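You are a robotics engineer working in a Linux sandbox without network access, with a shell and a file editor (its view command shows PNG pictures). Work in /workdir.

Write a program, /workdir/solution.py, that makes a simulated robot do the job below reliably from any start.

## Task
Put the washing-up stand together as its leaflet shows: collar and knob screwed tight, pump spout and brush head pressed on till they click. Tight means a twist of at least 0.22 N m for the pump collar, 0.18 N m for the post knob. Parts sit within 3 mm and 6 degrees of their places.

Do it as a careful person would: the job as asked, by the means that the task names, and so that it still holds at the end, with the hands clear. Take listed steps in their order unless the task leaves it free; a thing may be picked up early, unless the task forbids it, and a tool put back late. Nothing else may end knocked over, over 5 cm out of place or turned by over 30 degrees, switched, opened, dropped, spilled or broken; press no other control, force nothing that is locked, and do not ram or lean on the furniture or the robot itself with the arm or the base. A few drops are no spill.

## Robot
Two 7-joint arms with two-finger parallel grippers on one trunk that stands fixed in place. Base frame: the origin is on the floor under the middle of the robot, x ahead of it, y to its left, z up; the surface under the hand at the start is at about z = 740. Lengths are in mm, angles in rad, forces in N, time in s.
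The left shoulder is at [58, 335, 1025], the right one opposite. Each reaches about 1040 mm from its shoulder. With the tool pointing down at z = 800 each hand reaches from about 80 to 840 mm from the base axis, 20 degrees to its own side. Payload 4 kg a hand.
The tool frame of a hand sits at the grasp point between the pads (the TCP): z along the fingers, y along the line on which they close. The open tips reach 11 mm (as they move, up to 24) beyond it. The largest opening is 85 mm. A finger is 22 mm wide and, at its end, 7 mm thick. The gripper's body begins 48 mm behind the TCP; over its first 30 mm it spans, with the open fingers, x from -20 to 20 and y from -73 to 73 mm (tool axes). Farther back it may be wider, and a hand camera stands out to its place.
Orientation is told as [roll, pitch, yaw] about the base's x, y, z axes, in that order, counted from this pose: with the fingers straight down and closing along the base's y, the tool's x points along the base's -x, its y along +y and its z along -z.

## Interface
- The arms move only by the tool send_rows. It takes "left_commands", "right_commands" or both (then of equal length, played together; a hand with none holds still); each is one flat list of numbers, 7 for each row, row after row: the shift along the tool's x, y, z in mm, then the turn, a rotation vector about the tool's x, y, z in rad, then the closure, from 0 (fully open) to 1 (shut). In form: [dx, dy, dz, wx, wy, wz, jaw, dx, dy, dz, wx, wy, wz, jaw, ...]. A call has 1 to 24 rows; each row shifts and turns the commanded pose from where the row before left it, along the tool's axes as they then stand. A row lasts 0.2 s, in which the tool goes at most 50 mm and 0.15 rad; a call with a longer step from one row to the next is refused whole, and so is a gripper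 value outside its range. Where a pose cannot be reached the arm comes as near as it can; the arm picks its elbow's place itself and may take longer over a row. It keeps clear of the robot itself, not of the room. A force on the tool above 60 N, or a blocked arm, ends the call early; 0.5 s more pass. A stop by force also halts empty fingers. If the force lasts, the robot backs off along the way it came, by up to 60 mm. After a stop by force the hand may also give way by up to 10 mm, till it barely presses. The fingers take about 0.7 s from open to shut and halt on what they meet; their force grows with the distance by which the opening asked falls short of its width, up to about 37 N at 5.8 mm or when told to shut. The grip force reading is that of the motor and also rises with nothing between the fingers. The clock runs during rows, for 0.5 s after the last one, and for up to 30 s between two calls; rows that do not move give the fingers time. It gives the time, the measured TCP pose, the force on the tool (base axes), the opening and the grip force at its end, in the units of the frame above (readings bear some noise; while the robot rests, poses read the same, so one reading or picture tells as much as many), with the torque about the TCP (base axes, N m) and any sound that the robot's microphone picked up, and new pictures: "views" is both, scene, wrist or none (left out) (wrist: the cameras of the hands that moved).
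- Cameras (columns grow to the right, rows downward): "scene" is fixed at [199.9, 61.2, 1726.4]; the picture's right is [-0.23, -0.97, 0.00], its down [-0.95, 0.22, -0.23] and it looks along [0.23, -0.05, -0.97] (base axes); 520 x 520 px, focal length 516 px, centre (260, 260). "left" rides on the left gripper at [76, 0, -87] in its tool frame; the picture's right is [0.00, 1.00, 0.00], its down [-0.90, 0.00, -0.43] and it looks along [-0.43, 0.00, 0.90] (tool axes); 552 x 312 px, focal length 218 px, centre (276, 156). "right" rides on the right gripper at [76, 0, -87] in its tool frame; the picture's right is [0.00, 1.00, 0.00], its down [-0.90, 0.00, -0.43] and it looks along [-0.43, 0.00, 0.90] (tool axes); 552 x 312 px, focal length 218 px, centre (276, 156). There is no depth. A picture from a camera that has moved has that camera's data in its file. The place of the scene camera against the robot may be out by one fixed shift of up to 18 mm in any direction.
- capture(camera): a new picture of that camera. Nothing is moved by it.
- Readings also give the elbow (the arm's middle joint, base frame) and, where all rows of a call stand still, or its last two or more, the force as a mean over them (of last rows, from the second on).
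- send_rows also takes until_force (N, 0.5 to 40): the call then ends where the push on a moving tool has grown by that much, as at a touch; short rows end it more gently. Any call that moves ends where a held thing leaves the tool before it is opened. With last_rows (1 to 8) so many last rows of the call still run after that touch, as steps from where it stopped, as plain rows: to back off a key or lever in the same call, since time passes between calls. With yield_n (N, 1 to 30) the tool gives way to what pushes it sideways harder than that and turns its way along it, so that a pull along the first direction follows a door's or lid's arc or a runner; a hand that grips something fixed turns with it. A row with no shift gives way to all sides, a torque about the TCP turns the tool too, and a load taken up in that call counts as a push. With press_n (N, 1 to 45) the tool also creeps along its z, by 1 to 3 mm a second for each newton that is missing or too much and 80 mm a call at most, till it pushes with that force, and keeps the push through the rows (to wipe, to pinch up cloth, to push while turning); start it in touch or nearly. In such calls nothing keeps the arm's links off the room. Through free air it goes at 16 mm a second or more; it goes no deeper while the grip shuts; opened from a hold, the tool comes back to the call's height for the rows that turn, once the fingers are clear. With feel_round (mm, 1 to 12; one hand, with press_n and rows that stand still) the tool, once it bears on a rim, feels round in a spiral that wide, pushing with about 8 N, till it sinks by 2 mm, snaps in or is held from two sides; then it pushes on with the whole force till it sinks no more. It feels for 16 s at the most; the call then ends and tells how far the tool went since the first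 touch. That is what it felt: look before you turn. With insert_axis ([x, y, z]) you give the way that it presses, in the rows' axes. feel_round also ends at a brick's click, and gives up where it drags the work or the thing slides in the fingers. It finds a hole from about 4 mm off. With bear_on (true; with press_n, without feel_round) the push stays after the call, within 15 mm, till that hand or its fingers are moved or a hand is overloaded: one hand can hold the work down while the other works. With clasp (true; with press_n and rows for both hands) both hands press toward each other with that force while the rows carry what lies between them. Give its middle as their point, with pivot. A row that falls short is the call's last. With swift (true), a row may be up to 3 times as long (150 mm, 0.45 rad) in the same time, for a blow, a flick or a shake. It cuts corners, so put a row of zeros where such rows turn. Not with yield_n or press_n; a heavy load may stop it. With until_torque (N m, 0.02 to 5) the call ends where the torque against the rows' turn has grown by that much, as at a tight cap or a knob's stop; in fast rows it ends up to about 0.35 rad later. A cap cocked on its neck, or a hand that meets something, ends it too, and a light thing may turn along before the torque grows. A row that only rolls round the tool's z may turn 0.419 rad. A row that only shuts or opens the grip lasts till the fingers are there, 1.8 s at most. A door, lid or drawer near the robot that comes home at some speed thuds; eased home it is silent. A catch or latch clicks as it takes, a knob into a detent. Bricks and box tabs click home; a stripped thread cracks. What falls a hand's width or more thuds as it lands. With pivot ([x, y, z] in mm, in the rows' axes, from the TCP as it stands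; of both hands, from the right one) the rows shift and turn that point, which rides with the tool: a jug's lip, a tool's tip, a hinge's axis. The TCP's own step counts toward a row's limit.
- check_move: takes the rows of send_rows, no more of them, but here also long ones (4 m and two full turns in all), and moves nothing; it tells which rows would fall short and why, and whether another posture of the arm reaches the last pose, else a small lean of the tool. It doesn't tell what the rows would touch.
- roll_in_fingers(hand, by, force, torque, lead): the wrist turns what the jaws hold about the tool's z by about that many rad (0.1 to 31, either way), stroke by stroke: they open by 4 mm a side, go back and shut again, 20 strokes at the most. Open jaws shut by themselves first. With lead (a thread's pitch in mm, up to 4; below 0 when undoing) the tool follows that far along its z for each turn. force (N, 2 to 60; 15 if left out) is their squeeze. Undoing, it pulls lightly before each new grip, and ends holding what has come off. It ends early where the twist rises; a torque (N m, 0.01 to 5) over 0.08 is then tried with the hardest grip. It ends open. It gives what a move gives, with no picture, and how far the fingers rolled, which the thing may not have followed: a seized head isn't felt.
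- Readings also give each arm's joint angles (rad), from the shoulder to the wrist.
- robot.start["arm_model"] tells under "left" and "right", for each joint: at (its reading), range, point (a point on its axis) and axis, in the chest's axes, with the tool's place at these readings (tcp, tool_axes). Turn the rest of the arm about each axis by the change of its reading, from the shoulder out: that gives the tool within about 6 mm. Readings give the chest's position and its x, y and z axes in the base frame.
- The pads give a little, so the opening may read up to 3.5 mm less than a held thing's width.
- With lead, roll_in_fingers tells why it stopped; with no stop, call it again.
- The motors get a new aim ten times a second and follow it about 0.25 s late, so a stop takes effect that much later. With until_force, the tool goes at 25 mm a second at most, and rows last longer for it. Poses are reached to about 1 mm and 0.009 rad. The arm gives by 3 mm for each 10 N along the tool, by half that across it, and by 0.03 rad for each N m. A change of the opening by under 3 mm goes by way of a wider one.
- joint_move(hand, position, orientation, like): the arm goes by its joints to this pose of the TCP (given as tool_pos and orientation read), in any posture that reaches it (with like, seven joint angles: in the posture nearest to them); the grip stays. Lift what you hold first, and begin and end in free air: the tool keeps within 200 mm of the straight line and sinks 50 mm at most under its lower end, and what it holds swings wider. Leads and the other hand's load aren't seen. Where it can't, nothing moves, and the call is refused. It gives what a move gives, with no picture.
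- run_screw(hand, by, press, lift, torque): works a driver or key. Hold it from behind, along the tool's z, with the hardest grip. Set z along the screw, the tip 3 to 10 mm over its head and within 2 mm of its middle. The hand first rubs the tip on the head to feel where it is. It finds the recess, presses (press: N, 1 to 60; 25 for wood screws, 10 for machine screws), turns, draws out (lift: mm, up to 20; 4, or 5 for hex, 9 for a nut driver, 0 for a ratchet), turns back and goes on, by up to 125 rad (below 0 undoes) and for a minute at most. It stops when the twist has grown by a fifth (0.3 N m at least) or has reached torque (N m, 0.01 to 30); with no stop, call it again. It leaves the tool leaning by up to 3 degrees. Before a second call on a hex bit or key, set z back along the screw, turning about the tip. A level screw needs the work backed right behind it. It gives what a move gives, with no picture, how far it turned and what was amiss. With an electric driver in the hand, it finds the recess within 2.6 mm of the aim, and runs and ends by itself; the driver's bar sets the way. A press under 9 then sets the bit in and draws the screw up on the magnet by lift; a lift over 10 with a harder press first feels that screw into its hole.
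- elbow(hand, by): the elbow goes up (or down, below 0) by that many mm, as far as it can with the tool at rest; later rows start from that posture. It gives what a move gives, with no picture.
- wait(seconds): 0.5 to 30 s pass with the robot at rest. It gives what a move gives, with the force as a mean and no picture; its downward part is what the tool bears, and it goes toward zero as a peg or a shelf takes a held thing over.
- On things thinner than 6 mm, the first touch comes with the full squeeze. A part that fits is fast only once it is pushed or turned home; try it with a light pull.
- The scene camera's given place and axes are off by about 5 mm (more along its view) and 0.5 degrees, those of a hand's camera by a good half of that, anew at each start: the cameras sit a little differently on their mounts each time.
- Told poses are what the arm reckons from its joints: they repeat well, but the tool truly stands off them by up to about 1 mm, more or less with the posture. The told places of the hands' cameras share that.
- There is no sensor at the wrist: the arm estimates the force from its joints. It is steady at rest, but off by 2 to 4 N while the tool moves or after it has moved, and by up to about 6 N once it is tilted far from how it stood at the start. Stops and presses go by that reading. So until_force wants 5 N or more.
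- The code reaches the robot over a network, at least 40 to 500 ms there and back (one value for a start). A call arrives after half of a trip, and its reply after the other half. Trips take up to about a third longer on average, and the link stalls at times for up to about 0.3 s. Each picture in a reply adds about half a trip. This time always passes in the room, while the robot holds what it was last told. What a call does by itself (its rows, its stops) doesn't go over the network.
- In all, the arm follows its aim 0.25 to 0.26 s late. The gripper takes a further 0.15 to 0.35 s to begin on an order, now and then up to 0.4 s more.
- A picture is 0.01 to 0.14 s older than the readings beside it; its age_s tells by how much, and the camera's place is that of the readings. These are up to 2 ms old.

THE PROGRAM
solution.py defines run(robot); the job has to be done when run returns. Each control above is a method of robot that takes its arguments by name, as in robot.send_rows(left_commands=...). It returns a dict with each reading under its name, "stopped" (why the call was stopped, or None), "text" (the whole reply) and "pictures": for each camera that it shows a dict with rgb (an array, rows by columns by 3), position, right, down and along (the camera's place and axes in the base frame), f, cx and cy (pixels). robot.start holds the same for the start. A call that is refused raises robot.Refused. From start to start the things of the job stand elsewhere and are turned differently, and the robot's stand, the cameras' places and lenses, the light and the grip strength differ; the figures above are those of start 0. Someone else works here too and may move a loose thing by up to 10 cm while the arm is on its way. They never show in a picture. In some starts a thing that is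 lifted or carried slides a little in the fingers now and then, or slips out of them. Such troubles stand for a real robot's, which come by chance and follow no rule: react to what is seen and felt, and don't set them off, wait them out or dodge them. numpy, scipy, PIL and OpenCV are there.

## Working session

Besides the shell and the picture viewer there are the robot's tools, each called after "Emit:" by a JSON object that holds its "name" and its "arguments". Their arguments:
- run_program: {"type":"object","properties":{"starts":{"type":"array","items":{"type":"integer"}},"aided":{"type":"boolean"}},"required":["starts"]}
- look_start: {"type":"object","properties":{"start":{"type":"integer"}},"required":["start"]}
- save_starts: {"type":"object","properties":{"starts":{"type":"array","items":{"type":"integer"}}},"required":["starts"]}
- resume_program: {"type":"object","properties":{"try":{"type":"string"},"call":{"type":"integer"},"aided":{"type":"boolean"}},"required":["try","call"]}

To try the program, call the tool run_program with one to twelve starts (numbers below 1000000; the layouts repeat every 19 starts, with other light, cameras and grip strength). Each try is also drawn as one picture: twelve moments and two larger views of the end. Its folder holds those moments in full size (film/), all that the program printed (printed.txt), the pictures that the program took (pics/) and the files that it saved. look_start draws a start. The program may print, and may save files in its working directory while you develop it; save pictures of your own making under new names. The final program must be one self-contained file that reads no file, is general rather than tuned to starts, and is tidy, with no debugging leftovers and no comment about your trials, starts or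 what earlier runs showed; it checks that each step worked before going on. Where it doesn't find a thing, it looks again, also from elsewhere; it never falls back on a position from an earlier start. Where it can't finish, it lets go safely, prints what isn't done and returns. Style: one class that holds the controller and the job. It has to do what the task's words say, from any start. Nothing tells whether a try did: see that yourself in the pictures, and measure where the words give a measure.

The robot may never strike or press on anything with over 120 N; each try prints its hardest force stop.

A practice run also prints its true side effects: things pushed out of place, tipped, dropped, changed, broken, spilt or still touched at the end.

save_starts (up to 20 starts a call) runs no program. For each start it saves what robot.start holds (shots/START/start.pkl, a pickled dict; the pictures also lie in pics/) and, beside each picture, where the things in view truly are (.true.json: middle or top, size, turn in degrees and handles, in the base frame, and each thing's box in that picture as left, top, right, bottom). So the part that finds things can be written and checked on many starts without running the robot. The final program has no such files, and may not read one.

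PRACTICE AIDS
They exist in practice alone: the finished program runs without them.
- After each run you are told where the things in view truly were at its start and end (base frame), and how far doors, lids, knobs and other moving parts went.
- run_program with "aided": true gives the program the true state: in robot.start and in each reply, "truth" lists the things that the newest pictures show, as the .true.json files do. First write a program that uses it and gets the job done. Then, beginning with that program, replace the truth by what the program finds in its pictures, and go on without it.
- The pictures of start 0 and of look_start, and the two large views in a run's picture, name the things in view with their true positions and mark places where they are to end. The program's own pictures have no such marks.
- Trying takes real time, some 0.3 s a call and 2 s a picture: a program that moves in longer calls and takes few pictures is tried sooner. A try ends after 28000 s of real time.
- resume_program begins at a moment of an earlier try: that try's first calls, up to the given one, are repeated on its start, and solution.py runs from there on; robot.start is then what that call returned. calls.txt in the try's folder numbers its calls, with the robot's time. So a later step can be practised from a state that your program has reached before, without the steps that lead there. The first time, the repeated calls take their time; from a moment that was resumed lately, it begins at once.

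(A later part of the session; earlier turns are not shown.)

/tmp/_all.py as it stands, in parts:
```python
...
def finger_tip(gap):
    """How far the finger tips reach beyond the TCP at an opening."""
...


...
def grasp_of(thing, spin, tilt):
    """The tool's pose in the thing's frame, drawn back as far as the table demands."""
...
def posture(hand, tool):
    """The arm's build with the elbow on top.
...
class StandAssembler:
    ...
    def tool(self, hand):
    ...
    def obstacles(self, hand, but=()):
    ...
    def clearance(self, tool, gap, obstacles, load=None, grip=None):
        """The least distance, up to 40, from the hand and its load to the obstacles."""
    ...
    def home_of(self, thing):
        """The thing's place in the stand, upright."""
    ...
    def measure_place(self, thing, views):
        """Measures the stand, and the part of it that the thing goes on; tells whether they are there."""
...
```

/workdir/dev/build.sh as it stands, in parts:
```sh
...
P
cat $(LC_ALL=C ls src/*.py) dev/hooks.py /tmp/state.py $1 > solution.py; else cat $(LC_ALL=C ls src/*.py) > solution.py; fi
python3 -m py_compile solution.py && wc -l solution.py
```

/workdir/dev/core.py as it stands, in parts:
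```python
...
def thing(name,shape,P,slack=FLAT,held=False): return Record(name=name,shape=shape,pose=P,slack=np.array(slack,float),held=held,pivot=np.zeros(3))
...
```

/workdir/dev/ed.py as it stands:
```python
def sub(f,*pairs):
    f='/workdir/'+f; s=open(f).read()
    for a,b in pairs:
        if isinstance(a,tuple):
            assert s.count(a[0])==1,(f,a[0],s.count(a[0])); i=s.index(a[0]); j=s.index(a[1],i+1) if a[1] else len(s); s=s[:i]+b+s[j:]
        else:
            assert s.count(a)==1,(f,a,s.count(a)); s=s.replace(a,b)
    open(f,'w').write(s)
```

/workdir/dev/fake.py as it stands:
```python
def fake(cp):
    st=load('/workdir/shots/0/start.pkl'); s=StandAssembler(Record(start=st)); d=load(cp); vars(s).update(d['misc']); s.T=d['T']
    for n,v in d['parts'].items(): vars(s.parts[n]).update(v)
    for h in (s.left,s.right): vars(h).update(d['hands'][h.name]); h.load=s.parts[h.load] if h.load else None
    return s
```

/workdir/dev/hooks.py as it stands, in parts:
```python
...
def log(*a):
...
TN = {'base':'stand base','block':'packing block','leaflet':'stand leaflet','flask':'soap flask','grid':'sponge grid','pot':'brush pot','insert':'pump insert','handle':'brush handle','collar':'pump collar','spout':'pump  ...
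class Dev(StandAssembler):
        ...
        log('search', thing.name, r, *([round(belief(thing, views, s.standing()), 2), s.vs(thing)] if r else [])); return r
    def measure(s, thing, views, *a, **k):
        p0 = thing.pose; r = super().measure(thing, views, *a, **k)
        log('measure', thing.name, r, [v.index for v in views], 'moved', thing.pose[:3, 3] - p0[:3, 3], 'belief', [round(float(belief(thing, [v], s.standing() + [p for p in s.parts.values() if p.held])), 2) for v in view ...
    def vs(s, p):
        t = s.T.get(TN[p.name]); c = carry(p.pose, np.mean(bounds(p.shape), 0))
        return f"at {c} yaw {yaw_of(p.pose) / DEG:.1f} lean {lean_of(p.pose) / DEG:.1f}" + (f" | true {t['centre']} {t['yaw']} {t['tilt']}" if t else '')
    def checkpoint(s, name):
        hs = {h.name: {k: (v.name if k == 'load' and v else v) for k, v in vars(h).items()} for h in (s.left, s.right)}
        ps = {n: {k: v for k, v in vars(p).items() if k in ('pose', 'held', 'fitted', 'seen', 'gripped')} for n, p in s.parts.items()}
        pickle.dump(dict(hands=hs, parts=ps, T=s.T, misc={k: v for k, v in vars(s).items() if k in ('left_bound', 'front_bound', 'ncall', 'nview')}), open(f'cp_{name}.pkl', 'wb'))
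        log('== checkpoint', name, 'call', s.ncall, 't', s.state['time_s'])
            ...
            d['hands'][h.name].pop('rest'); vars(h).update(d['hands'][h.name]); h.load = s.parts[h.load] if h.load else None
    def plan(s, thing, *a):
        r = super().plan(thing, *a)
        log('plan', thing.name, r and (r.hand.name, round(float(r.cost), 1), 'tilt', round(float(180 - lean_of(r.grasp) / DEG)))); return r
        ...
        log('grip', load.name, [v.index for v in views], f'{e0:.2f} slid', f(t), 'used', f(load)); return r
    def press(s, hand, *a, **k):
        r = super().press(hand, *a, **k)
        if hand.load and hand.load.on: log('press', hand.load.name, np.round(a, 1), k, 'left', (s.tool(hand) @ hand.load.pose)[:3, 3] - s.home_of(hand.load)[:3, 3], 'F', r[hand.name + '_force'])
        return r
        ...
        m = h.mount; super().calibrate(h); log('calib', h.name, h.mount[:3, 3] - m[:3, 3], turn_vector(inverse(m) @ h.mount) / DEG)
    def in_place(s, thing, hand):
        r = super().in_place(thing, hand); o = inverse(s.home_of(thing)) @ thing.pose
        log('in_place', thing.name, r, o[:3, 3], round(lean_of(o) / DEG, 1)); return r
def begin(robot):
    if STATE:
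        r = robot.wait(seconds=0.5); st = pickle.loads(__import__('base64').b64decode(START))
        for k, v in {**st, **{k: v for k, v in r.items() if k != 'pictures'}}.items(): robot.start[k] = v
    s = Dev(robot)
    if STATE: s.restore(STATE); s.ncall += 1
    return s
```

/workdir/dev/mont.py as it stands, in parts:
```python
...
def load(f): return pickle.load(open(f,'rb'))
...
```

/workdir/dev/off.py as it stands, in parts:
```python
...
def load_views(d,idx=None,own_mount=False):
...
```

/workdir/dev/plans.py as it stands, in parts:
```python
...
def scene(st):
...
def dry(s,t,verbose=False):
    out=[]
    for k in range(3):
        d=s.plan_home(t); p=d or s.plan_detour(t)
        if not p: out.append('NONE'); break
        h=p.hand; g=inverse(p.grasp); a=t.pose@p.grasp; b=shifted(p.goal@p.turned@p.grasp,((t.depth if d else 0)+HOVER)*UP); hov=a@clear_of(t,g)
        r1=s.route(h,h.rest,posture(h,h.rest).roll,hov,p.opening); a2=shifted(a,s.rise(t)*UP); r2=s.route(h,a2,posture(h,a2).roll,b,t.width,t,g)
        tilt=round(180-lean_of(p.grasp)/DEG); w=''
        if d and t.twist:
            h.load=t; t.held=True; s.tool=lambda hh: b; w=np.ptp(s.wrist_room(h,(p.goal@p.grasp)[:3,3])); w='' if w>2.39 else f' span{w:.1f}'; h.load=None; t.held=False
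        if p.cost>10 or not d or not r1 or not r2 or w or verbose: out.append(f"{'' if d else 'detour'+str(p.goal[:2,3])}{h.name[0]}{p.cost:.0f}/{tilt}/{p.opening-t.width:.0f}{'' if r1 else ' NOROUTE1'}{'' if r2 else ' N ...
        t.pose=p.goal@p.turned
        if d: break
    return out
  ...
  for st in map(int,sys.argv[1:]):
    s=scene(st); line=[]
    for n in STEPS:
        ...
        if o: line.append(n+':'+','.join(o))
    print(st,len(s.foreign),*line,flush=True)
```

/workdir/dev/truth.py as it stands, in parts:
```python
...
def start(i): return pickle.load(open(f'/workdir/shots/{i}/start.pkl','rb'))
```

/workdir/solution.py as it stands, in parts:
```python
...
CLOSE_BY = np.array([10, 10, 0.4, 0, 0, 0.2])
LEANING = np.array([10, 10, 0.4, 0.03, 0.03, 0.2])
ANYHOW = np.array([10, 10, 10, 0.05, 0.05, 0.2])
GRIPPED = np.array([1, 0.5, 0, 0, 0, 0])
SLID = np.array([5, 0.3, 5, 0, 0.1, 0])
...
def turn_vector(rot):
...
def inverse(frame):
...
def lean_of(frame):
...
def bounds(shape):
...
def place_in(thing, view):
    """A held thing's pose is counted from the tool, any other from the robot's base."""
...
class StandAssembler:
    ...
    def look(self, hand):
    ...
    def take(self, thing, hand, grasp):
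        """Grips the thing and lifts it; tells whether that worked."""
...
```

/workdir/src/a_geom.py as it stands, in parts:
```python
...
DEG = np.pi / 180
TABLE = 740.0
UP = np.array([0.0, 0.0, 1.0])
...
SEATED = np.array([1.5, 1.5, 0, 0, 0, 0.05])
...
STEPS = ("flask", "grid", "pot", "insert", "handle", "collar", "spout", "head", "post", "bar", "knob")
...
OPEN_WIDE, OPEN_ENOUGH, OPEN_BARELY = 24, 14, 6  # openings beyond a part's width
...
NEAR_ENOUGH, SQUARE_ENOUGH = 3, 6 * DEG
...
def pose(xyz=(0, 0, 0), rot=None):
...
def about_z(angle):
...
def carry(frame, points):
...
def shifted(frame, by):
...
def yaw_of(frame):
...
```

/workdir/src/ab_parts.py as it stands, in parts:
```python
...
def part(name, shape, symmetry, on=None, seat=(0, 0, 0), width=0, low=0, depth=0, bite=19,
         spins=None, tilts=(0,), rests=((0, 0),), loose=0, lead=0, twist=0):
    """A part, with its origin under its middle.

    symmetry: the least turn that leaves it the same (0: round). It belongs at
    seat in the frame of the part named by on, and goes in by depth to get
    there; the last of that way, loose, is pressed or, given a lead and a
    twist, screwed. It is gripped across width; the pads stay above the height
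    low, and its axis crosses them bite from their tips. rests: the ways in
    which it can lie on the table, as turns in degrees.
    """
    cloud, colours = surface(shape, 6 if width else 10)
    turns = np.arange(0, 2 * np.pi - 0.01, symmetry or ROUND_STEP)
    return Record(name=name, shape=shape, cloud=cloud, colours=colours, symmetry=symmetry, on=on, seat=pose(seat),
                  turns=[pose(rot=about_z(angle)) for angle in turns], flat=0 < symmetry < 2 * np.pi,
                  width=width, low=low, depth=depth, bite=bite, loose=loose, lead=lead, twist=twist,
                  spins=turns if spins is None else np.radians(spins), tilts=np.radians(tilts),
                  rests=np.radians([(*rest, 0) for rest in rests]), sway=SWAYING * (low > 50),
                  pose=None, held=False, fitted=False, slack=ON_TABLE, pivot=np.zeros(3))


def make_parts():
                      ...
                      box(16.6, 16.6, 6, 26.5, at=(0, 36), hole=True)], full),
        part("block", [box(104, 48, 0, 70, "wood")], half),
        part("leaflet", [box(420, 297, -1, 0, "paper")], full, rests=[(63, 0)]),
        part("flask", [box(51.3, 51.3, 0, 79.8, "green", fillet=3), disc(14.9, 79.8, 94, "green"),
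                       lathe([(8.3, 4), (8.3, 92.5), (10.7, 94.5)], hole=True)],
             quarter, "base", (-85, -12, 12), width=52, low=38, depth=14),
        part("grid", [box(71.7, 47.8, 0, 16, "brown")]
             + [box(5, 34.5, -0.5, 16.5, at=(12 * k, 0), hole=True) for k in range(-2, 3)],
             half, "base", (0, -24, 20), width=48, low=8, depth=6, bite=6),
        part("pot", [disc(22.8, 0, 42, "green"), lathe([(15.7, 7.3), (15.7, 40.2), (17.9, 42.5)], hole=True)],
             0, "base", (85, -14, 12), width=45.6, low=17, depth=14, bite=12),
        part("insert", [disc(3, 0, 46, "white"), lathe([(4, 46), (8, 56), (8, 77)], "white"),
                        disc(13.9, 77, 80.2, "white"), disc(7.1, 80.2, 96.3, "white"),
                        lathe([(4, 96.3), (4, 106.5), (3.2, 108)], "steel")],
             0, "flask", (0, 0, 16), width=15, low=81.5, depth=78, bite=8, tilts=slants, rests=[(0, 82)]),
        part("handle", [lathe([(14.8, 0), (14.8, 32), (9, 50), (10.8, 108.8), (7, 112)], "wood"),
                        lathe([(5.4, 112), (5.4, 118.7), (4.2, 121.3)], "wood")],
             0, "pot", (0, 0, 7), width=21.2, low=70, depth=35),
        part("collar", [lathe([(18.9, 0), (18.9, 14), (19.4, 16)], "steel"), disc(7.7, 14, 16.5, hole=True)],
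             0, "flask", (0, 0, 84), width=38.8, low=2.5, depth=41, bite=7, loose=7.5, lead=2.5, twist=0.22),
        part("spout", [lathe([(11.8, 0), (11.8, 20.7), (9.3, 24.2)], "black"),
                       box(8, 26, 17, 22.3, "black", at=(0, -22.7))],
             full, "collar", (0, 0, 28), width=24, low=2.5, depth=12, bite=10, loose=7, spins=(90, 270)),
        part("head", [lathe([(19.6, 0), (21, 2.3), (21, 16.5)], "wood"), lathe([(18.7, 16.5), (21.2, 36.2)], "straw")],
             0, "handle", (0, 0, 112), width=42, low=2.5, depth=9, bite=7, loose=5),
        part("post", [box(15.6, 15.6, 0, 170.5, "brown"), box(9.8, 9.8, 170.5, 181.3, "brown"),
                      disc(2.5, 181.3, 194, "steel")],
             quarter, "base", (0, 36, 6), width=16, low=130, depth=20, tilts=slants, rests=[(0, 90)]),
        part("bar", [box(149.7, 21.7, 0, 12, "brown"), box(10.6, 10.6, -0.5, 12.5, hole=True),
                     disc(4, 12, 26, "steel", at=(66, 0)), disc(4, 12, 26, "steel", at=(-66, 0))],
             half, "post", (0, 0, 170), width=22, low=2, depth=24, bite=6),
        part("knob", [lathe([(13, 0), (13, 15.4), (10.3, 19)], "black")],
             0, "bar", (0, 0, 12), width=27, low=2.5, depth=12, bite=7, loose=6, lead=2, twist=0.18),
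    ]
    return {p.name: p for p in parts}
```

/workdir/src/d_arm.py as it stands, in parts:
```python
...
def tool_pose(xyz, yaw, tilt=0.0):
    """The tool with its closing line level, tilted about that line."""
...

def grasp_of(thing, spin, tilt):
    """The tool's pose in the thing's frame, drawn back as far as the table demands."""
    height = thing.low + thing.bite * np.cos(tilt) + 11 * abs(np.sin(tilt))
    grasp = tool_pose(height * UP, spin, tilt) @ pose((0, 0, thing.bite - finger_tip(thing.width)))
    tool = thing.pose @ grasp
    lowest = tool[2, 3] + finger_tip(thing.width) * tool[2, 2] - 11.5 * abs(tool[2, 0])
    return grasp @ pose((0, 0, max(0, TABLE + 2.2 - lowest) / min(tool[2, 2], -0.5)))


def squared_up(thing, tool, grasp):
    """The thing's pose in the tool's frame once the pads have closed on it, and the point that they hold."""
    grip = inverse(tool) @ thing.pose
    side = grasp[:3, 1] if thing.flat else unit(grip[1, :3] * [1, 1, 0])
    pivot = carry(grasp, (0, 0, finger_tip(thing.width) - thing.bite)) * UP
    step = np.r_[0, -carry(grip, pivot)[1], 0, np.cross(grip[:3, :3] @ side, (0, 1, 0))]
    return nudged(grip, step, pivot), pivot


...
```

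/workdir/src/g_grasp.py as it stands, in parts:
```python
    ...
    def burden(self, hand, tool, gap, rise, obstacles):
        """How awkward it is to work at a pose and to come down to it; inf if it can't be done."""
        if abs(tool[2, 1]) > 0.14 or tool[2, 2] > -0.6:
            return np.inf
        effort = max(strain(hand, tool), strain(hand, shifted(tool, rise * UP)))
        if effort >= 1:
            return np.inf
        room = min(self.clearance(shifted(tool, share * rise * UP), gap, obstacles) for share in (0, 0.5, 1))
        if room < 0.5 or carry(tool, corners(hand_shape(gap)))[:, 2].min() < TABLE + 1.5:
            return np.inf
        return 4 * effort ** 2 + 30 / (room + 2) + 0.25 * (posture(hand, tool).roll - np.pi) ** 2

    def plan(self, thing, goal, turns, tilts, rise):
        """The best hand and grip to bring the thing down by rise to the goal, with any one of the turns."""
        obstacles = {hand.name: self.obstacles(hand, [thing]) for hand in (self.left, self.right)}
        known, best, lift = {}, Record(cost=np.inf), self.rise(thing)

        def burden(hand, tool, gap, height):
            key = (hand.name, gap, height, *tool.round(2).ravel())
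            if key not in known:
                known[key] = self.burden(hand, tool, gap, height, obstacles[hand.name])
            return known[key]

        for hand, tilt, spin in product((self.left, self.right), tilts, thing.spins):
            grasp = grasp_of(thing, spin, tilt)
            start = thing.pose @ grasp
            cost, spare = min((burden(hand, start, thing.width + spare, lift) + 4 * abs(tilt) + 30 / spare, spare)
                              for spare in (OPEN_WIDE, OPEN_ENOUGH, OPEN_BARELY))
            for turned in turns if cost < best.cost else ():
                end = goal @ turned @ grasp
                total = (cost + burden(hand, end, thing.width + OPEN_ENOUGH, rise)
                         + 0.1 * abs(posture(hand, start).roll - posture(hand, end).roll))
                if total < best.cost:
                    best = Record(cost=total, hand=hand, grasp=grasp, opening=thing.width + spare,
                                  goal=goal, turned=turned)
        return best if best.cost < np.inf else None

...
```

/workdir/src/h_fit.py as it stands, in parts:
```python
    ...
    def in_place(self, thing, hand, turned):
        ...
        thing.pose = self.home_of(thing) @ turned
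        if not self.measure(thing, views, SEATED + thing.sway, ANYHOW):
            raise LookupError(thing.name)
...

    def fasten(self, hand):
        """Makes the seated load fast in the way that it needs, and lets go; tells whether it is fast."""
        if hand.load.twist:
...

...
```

```bash
cd /workdir && cat > /tmp/t.py <<'E'
__name__='x'
exec(open('/workdir/dev/plans.py').read())
for st,name in ((22,'knob'),(23,'grid'),(26,'grid'),(28,'bar'),(33,'head'),(37,'bar'),(31,'grid'),(32,'spout')):
    s=scene(st)
    for n in STEPS[:STEPS.index(name)]: s.parts[n].pose=s.home_of(s.parts[n])
    t=s.parts[name]; print('==',st,name,t.pose[:2,3].round(),round(yaw_of(t.pose)/DEG),s.home_of(t)[:3,3].round(),round(s.left_bound))
    for h in (s.left,s.right):
        ob=s.obstacles(h,[t])
        for sp in (t.spins if t.symmetry else [np.pi-yaw_of(t.pose)]):
            g=grasp_of(t,sp,0); f=lambda tool,gap,r:(lambda a:f'[reach {a.reach:.0f} bend {a.bend:.2f}/{posture(h,shifted(tool,r*UP)).bend:.2f} roll {a.roll/DEG:.0f} clr {s.clearance(tool,gap,ob):.0f}]')(posture(h,tool))
            print(' ',h.name[0],f(t.pose@g,t.width+14,22),'->',f(min((s.home_of(t)@u@g for u in t.turns),key=lambda e:abs(posture(h,e).roll-np.pi)),t.width+14,t.depth+22))
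E
python3 /tmp/t.py; python3 -c "
import pickle;s=pickle.load(open('/workdir/shots/0/start.pkl','rb'));print(s['arm_model']['left']['range'])"
```

```text
== 22 knob [362. 263.] -24 [548.  56. 928.] 450
  l [reach 316 bend 0.27/0.35 roll 193 clr 40] -> [reach 612 bend 1.28/1.37 roll 187 clr 4]
  r [reach 672 bend 1.16/1.20 roll 117 clr 40] -> [reach 670 bend 1.44/1.54 roll 178 clr 4]
== 23 grid [361. 259.] 92 [511.  35. 760.] 450
  l [reach 317 bend 0.28/0.36 roll 106 clr 30] -> [reach 548 bend 0.84/0.90 roll 123 clr 5]
  l [reach 317 bend 0.28/0.36 roll 286 clr 30] -> [reach 548 bend 0.84/0.90 roll 123 clr 5]
  r [reach 669 bend 1.15/1.19 roll 29 clr 30] -> [reach 589 bend 0.94/1.00 roll 231 clr 5]
  r [reach 669 bend 1.15/1.19 roll 209 clr 30] -> [reach 589 bend 0.94/1.00 roll 231 clr 5]
== 26 grid [549. 319.] -89 [403.  78. 760.] 450
  l [reach 494 bend 0.67/0.72 roll 273 clr 40] -> [reach 437 bend 0.59/0.67 roll 128 clr -4]
  l [reach 494 bend 0.67/0.72 roll 93 clr 40] -> [reach 437 bend 0.59/0.67 roll 128 clr -4]
  r [reach 819 bend 1.64/1.66 roll 218 clr 40] -> [reach 542 bend 0.82/0.88 roll 221 clr -4]
  r [reach 819 bend 1.64/1.66 roll 38 clr 40] -> [reach 542 bend 0.82/0.88 roll 221 clr -4]
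== 28 bar [371.  34.] -90 [503. 109. 916.] 450
  l [reach 437 bend 0.54/0.60 roll 314 clr 1] -> [reach 548 bend 1.13/1.26 roll 118 clr 11]
  l [reach 437 bend 0.54/0.60 roll 134 clr 1] -> [reach 548 bend 1.13/1.26 roll 118 clr 11]
  r [reach 486 bend 0.65/0.70 roll 220 clr 1] -> [reach 668 bend 1.41/1.55 roll 226 clr 11]
  r [reach 486 bend 0.65/0.70 roll 40 clr 1] -> [reach 668 bend 1.41/1.55 roll 226 clr 11]
== 33 head [ 474. -311.] 166 [586. 118. 871.] 450
  l [reach 770 bend 1.63/1.66 roll 237 clr 40] -> [reach 599 bend 1.14/1.22 roll 173 clr 20]
  r [reach 419 bend 0.49/0.55 roll 177 clr 40] -> [reach 718 bend 1.57/1.68 roll 185 clr 21]
== 37 bar [325.  -8.] -83 [465.  58. 916.] 450
  l [reach 437 bend 0.54/0.60 roll 329 clr 3] -> [reach 542 bend 1.12/1.25 roll 122 clr 11]
  l [reach 437 bend 0.54/0.60 roll 149 clr 3] -> [reach 542 bend 1.12/1.25 roll 122 clr 11]
  r [reach 424 bend 0.51/0.57 roll 226 clr 3] -> [reach 608 bend 1.25/1.37 roll 223 clr 11]
  r [reach 424 bend 0.51/0.57 roll 46 clr 3] -> [reach 608 bend 1.25/1.37 roll 223 clr 11]
== 31 grid [413. 139.] -79 [504.  57. 760.] 450
  l [reach 409 bend 0.48/0.55 roll 310 clr 4] -> [reach 531 bend 0.79/0.86 roll 121 clr 5]
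  l [reach 409 bend 0.48/0.55 roll 130 clr 4] -> [reach 531 bend 0.79/0.86 roll 121 clr 5]
  r [reach 594 bend 0.92/0.96 roll 228 clr 4] -> [reach 597 bend 0.96/1.02 roll 227 clr 5]
  r [reach 594 bend 0.92/0.96 roll 48 clr 4] -> [reach 597 bend 0.96/1.02 roll 227 clr 5]
== 32 spout [470. 497.] -32 [549. 217. 864.] 572
  l [reach 445 bend 0.56/0.61 roll 36 clr 22] -> [reach 534 bend 1.00/1.09 roll 17 clr 12]
  l [reach 445 bend 0.56/0.61 roll 216 clr -8] -> [reach 534 bend 1.00/1.09 roll 197 clr 12]
  r [reach 929 bend 1.63/1.65 roll 354 clr 22] -> [reach 758 bend 1.80/1.85 roll 315 clr 12]
  r [reach 929 bend 1.63/1.65 roll 174 clr -8] -> [reach 758 bend 1.80/1.85 roll 135 clr 12]
[[-3.05433, 3.05433], [-2.19911, 2.19911], [-3.05433, 3.05433], [0.03491, 2.53073], [-3.05433, 3.05433], [-2.04204, 2.04204], [-3.05433, 3.05433]]
```

```bash
cd /workdir && python3 - <<'E'
import sys; sys.path.insert(0,'/workdir/dev')
from ed import sub
sub('src/ab_parts.py',
('spins=None, tilts=(0,), rests','spins=None, tilts=(0, -10, 10, -20, 20), slides=(0,), rests'),
('rests=((0, 0),), loose=0','rests=((0, 0),),\n         loose=0'),
('tilts=np.radians(tilts),','tilts=np.radians(tilts), slides=slides,'),
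('''low, and its axis crosses them bite from their tips. rests: the ways in
    which it can lie on the table, as turns in degrees.''','''low, and its axis crosses them bite from their tips. The hand may spin round
    that axis, tilt about its closing line and slide across both. rests: the
    ways in which the part can lie on the table. These turns are in degrees.'''),
('low=8, depth=6, bite=6)','low=8, depth=6, bite=6,\n             tilts=(0, -10, 10), slides=(0, -10, 10, -20, 20))'),
('depth=24, bite=6)','depth=24, bite=6,\n             tilts=(0, -10, 10), slides=(0, -15, 15, -30, 30, -45, 45))'),
('bite=7, loose=7.5,','bite=7, tilts=(0,),\n             loose=7.5,'),
('bite=7, loose=6,','bite=7, tilts=(0,),\n             loose=6,'),
('loose=7, spins=(90, 270)','loose=7,\n             spins=(90, 270, 70, 110, 250, 290)'))
sub('src/d_arm.py',('def grasp_of(thing, spin, tilt):','def grasp_of(thing, spin, tilt, slide):'),
('''    grasp = tool_pose(height * UP, spin, tilt) @ pose((0, 0, thing.bite - finger_tip(thing.width)))
''','''    grasp = tool_pose(about_z(spin) @ (slide, 0, height), spin, tilt)
    grasp = grasp @ pose((0, 0, thing.bite - finger_tip(thing.width)))
'''),
(' - thing.bite)) * UP',' - thing.bite))'))
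sub('src/g_grasp.py',
('''        room = min(self.clearance(shifted(tool, share * rise * UP), gap, obstacles) for share in (0, 0.5, 1))
''','''        room = min(self.clearance(shifted(tool, height * UP), gap, obstacles)
                   for height in (0, rise / 2, rise, TABLE + 300 - tool[2, 3]))
'''),
('''        return 4 * effort ** 2 + 30 / (room + 2) + 0.25 * (posture(hand, tool).roll - np.pi) ** 2
''','''        across = max(0, -hand.side * tool[1, 3] - 150)
        return 4 * effort ** 2 + 30 / (room + 2) + 0.25 * (posture(hand, tool).roll - np.pi) ** 2 + across / 80
'''),
(('        for hand, tilt, spin in product','            for turned in turns if'),'''        for tilt, slide, hand, spin in product(tilts, thing.slides, (self.left, self.right), thing.spins):
            oddness = 10 * abs(tilt) + abs(slide) / 12
            if oddness + 2 > best.cost:
                continue
            grasp = grasp_of(thing, spin, tilt, slide)
            start = thing.pose @ grasp
            cost, spare = min((oddness + burden(hand, start, thing.width + spare, lift) + 20 / spare, spare)
                              for spare in (OPEN_WIDE, OPEN_ENOUGH, OPEN_BARELY))
'''))
sub('dev/plans.py',('/{p.opening-t.width:.0f}','/{p.opening-t.width:.0f}/{np.hypot(*carry(p.grasp,(0,0,finger_tip(t.width)-t.bite))[:2]):.0f}'),('    s=scene(st); line=[]','    s=scene(st); line=[]; t0=time.time()'),('len(s.foreign)','round(time.time()-t0)'),('p.cost>10','p.cost>9 or tilt'))
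E
export OMP_NUM_THREADS=1; (python3 dev/plans.py $(seq 19 28) & python3 dev/plans.py $(seq 29 37); wait) 2>&1 | sort
```

```text
19 8 insert:r10/10/24/0
20 9 insert:r9/10/24/0
21 12 insert:l10/10/24/0
22 8 insert:r11/10/24/0
23 8 insert:l10/10/24/0
24 8 insert:r10/10/24/0
25 22 insert:detour[288. -43.]l33/75/24/0,r15/42/24/0
26 8 insert:l17/30/24/1
27 9 grid:l10/10/24/10 insert:l10/10/24/0
28 10 insert:l10/10/24/0 bar:l12/0/14/30
29 8 insert:r10/10/24/0
30 10 insert:l12/20/24/0 post:r7/10/24/0
31 12 grid:r10/0/24/10 insert:r11/10/24/0
32 9 insert:r17/42/24/0 post:l5/10/24/0
33 9 insert:r10/10/24/0 head:r5/10/24/0
34 11 insert:r9/10/24/0
35 12 insert:r10/10/24/0
36 10 insert:l11/10/24/0
37 6 grid:l8/10/24/0 insert:r20/42/24/0
```

```bash
cd /workdir && python3 - <<'E'
import sys; sys.path.insert(0,'/workdir/dev')
from ed import sub
sub('dev/hooks.py',
(('    def plan(s, thing','    def press'),'''    def take(s, thing, r):
        log('take', thing.name, r.hand.name, round(float(r.cost), 1), 'tilt', round(float(180 - lean_of(r.grasp) / DEG)), 'spare', round(r.opening - thing.width), 'to', r.goal[:3, 3].round())
        ok = super().take(thing, r)
        if not ok: log('TAKE FAILED', thing.name)
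        else: log('held', thing.name, carry(thing.pose, thing.pivot), turn_vector(thing.pose @ r.grasp) / DEG, 'force', s.state[r.hand.name + '_gripper_force'])
        return ok
    def mount(s, thing):
        super().mount(thing); s.checkpoint(thing.name)
    def sink(s, hand, till):
        r = super().sink(hand, till)
        if not r: s.look(hand); log('SINK FAILED', hand.load.name, s.vs(hand.load))
        return r
'''),
(('    def measure(s','    def checkpoint'),'''    def measure(s, thing, views, *a, **k):
        p0 = thing.pose; _FITS.clear(); r = super().measure(thing, views, *a, **k)
        log('measure', thing.name + '*' * thing.held, r, [v.index for v in views], *[f'{b:.2f}{(q @ [*thing.pivot, 1] - p0 @ [*thing.pivot, 1])[:3].round(1)}' for b, q in _FITS], s.vs(thing, views[-1].tool)); return r
    def vs(s, p, tool=None):
        if p.pose is None: return 'nowhere'
        if p.held and tool is None: tool = s.tool(s.left if s.left.load else s.right)
        q = tool @ p.pose if p.held else p.pose
        t = s.T.get(TN[p.name]); c = carry(q, np.mean(bounds(p.shape), 0))
        return f"at {c.round(1)} y{yaw_of(q) / DEG:.1f} l{lean_of(q) / DEG:.1f}" + (f" | err {(c - t['centre']).round(1)} y{t['yaw']} l{t['tilt']}" if t else '')
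'''),
("'seen', 'gripped'","'pivot'"),("'front_bound', ","'bare', 'foreign', 'clicked', "),
(('    def in_place(s','def begin'),'''    def in_place(s, thing, hand, turned):
        r = super().in_place(thing, hand, turned); o = inverse(s.home_of(thing) @ turned) @ thing.pose
        log('in_place' if r else 'NOT IN PLACE', thing.name, o[:3, 3].round(1), (turn_vector(o) / DEG).round(1)); return r
    def withdraw(s, hand):
        log('withdraw', hand.name); return super().withdraw(hand)
_FITS = []; _refined = refined; _print = print
def refined(*a):
    r = _refined(*a); _FITS.append((r.belief, r.pose)); return r
def print(*a, **k):
    _print(*a, **k)
    if not k: log('PRINT', *a)
'''))
E
cat > dev/x_a.py <<'E'
def run(robot):
    try: Dev(robot).run()
    except Exception: log(traceback.format_exc()); print('EXC')
E
dev/build.sh dev/x_a.py; python3 -m pyflakes solution.py 2>&1 | head
cat > /tmp/t.py <<'E'
exec(open('/workdir/dev/off.py').read())
exec(open('/workdir/dev/fake.py').read())
def at(run,idx):
    s=fake(f'runs/018_start{run}/cp_flask.pkl'); vs,_=load_views(f'runs/018_start{run}',idx,True)
    for n,(po,held,fi) in vs[-1].rec['parts'].items(): p=s.parts[n]; p.pose,p.held,p.fitted=po,held,fi
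    h=getattr(s,vs[0].hand.name); h.load=next((p for p in s.parts.values() if p.held),None)
    for v in vs: v.hand=h
    return s,vs,h
_r=refined
def refined(*a):
    t0=time.time(); r=_r(*a); print(f'  {r.belief:.2f}',(r.pose-a[0].pose)[:3,3].round(1),f'{time.time()-t0:.1f}s',end=''); return r
def err(s,n,vs):
    p=s.parts[n]; q=place_in(p,vs[-1]); print('  err',(carry(q,np.mean(bounds(p.shape),0))-vs[-1].rec['T'][TN[n]]['centre']).round(1),round(lean_of(q)/DEG,1))
s,vs,h=at(23,[43,44]); print('insert',s.measure(s.parts['insert'],vs,CLOSE_BY,LEANING),end=''); err(s,'insert',vs)
for run,n,idx in ((23,'pot',[41,42]),(20,'handle',[55,56]),(20,'insert',[48,49]),(20,'collar',[63,64]),(20,'spout',[71,72]),(20,'head',[79,80]),(20,'knob',[101,102]),(25,'flask',[30,31]),(23,'spout',[86,87])):
    s,vs,h=at(run,idx); t=s.parts[n]
    for m in ('pot','handle'): 
        if s.parts[m].fitted: s.parts[m].pose=s.home_of(s.parts[m])
    t.pose=s.home_of(t); print(n,end=''); s.measure_place(t,vs); t.pose=s.home_of(t); print(' |',end=''); s.measure(t,vs,SEATED+t.sway,ANYHOW); err(s,n,vs)
for run,n,idx in ((20,'flask',[25,26]),(25,'pot',[42,43]),(20,'handle',[53,54]),(20,'insert',[46,47]),(20,'collar',[60,61]),(20,'spout',[68,69]),(20,'head',[76,77]),(20,'knob',[98,99])):
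    s,vs,h=at(run,idx); t=s.parts[n]; print(n+'*',end=''); t.pivot=carry(inverse(t.pose),(0,0,finger_tip(t.width)-t.bite)); s.measure(t,vs,GRIPPED+t.sway,SLID); err(s,n,vs)
E
python3 /tmp/t.py
```

```text
1523 solution.py
python3.13: No module named pyflakes
  0.78 [ 2.5 -8.2  0.1] 0.3s  0.78 [ 3.1 -9.1  0.1] 0.2sinsert True  err [-0.2 -1.1  0.1] 0.0
pot  0.93 [-0. -0. -0.] 0.2s |  0.91 [-0.5 -0.2  0. ] 0.1s  0.90 [-0.2 -0.1  0.3] 0.1s  err [ 0.7  0.3 -0.2] 0.0
handle  0.92 [-0.1 -0.   0. ] 0.2s  0.83 [0.4 0.9 0. ] 0.1s |  0.74 [0.2 0.4 0. ] 0.1s  0.83 [0.3 0.5 2.7] 0.1s  err [ 0.8 -0.8  2.3] 0.3
insert  0.94 [-0.2 -0.2 -0. ] 0.2s  0.84 [0.4 0.3 0. ] 0.1s |  0.70 [ 0.5 -0.   0. ] 0.1s  0.76 [0.6 0.3 1.7] 0.1s  err [ 0.3 -0.5 -0.5] 0.1
collar  0.92 [-0.5 -0.2  0. ] 0.2s  0.95 [ 0.3 -0.2  0. ] 0.1s |  0.84 [-0.1 -0.   0. ] 0.1s  0.86 [ 0.3 -0.1  0.3] 0.1s  err [-0.3 -0.5 -0.2] 0.0
spout  0.91 [0.4 0.5 0. ] 0.2s  0.77 [ 1.6 -0.3 -0. ] 0.1s |  0.70 [-0.1 -1.   0. ] 0.1s  0.84 [-0.3 -0.3  2. ] 0.1s  err [1.5 0.8 0.7] 1.1
head  0.89 [-0.2  0.6  0. ] 0.2s  0.72 [-0.   1.1  0. ] 0.0s |  0.66 [ 1.1 -0.5 -0. ] 0.1s  0.69 [ 1.2 -0.5 -0.5] 0.4s  err [0.8 0.2 1.1] 0.0
knob  0.88 [-0.3  1.1  0. ] 0.2s  0.84 [ 0.3 -0.1  0. ] 0.1s |  0.76 [ 0.6 -0.4  0. ] 0.1s  0.76 [ 0.5 -0.3  0.3] 0.1s  err [0.7 1.  0.9] 0.0
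flask  0.95 [-0.1  1.  -0. ] 0.3s |  0.80 [ 0.3 -0.2 -0. ] 0.1s  0.82 [-0.4  1.  -0.2] 0.2s  err [0.5 0.4 0.1] 0.0
spout  0.91 [ 0.2 -0.3  0. ] 0.3s  0.77 [ 0.1 -0.1  0. ] 0.1s |  0.71 [-0.3  0.5  0. ] 0.1s  0.80 [0.3 0.2 1.4] 0.1s  err [ 0.4 -0.1  0.7] 0.9
flask*  0.75 [0.1 0.2 0. ] 0.1s  0.82 [ 0.6  0.2 -1.4] 0.2s  err [ 0.   0.  -0.6] 0.2
pot*  0.85 [-0.6 -0.1 -0. ] 0.1s  0.86 [-0.7 -0.1  0.3] 0.2s  err [-0.1  0.8 -0.1] 0.3
handle*  0.78 [-0.   0.2 -0. ] 0.1s  0.78 [-0.   0.2  0.1] 0.1s  err [ 0.3 -0.6  1.1] 0.1
insert*  0.79 [-0.5 -0.3  0.2] 0.1s  0.78 [-0.8  0.   1.1] 0.1s  err [-0.8 -0.7 -0.7] 0.8
collar*  0.78 [-0.1 -0.1  0. ] 0.1s  0.79 [ 0.8 -0.  -0.9] 0.1s  err [ 0.8 -0.6  0.3] 0.3
spout*  0.88 [-0.   0.1 -0. ] 0.1s  0.89 [-0.2  0.1  0.4] 0.1s  err [1.7 0.9 0.3] 0.1
head*  0.77 [ 0.7 -0.1  0. ] 0.1s  0.79 [ 1.3 -0.1 -0.6] 0.1s  err [ 0.8  0.3 -0. ] 0.3
knob*  0.81 [ 0.1 -0.   0. ] 0.1s  0.83 [-0.5  0.   1.7] 0.1s  err [-0.1  1.2  0.4] 0.3
```

```bash
cd /workdir && python3 - <<'E'
import sys; sys.path.insert(0,'/workdir/dev')
from ed import sub
sub('src/ab_parts.py',('(0, 0, 7), width=21.2','(0, 0, 7.6), width=21.2'),('(0, 0, 112), width=42, low=2.5, depth=9','(0, 0, 110.3), width=42, low=2.5, depth=11'))
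sub('src/h_fit.py',
(('        if not self.measure(thing, views, SEATED + thing.sway, ANYHOW)','    def fasten'),'''        free = copy(thing)
        if not self.measure(free, views, SEATED + thing.sway, ANYHOW):
            raise LookupError(thing.name)
        offset, middle = inverse(thing.pose) @ free.pose, np.mean(bounds(thing.shape), axis=0)
        miss = np.linalg.norm((carry(offset, middle) - middle) * (1, 1, 0.6))  # height is felt better than seen
        askew = np.linalg.norm(turn_vector(offset)) if thing.symmetry else lean_of(offset)
        if miss < NEAR_ENOUGH and askew < SQUARE_ENOUGH:
            self.measure(thing, views, SEATED + thing.sway)
            return True
        thing.pose = free.pose
        return False

'''))
E
dev/build.sh dev/x_a.py
```

```text
1528 solution.py
```

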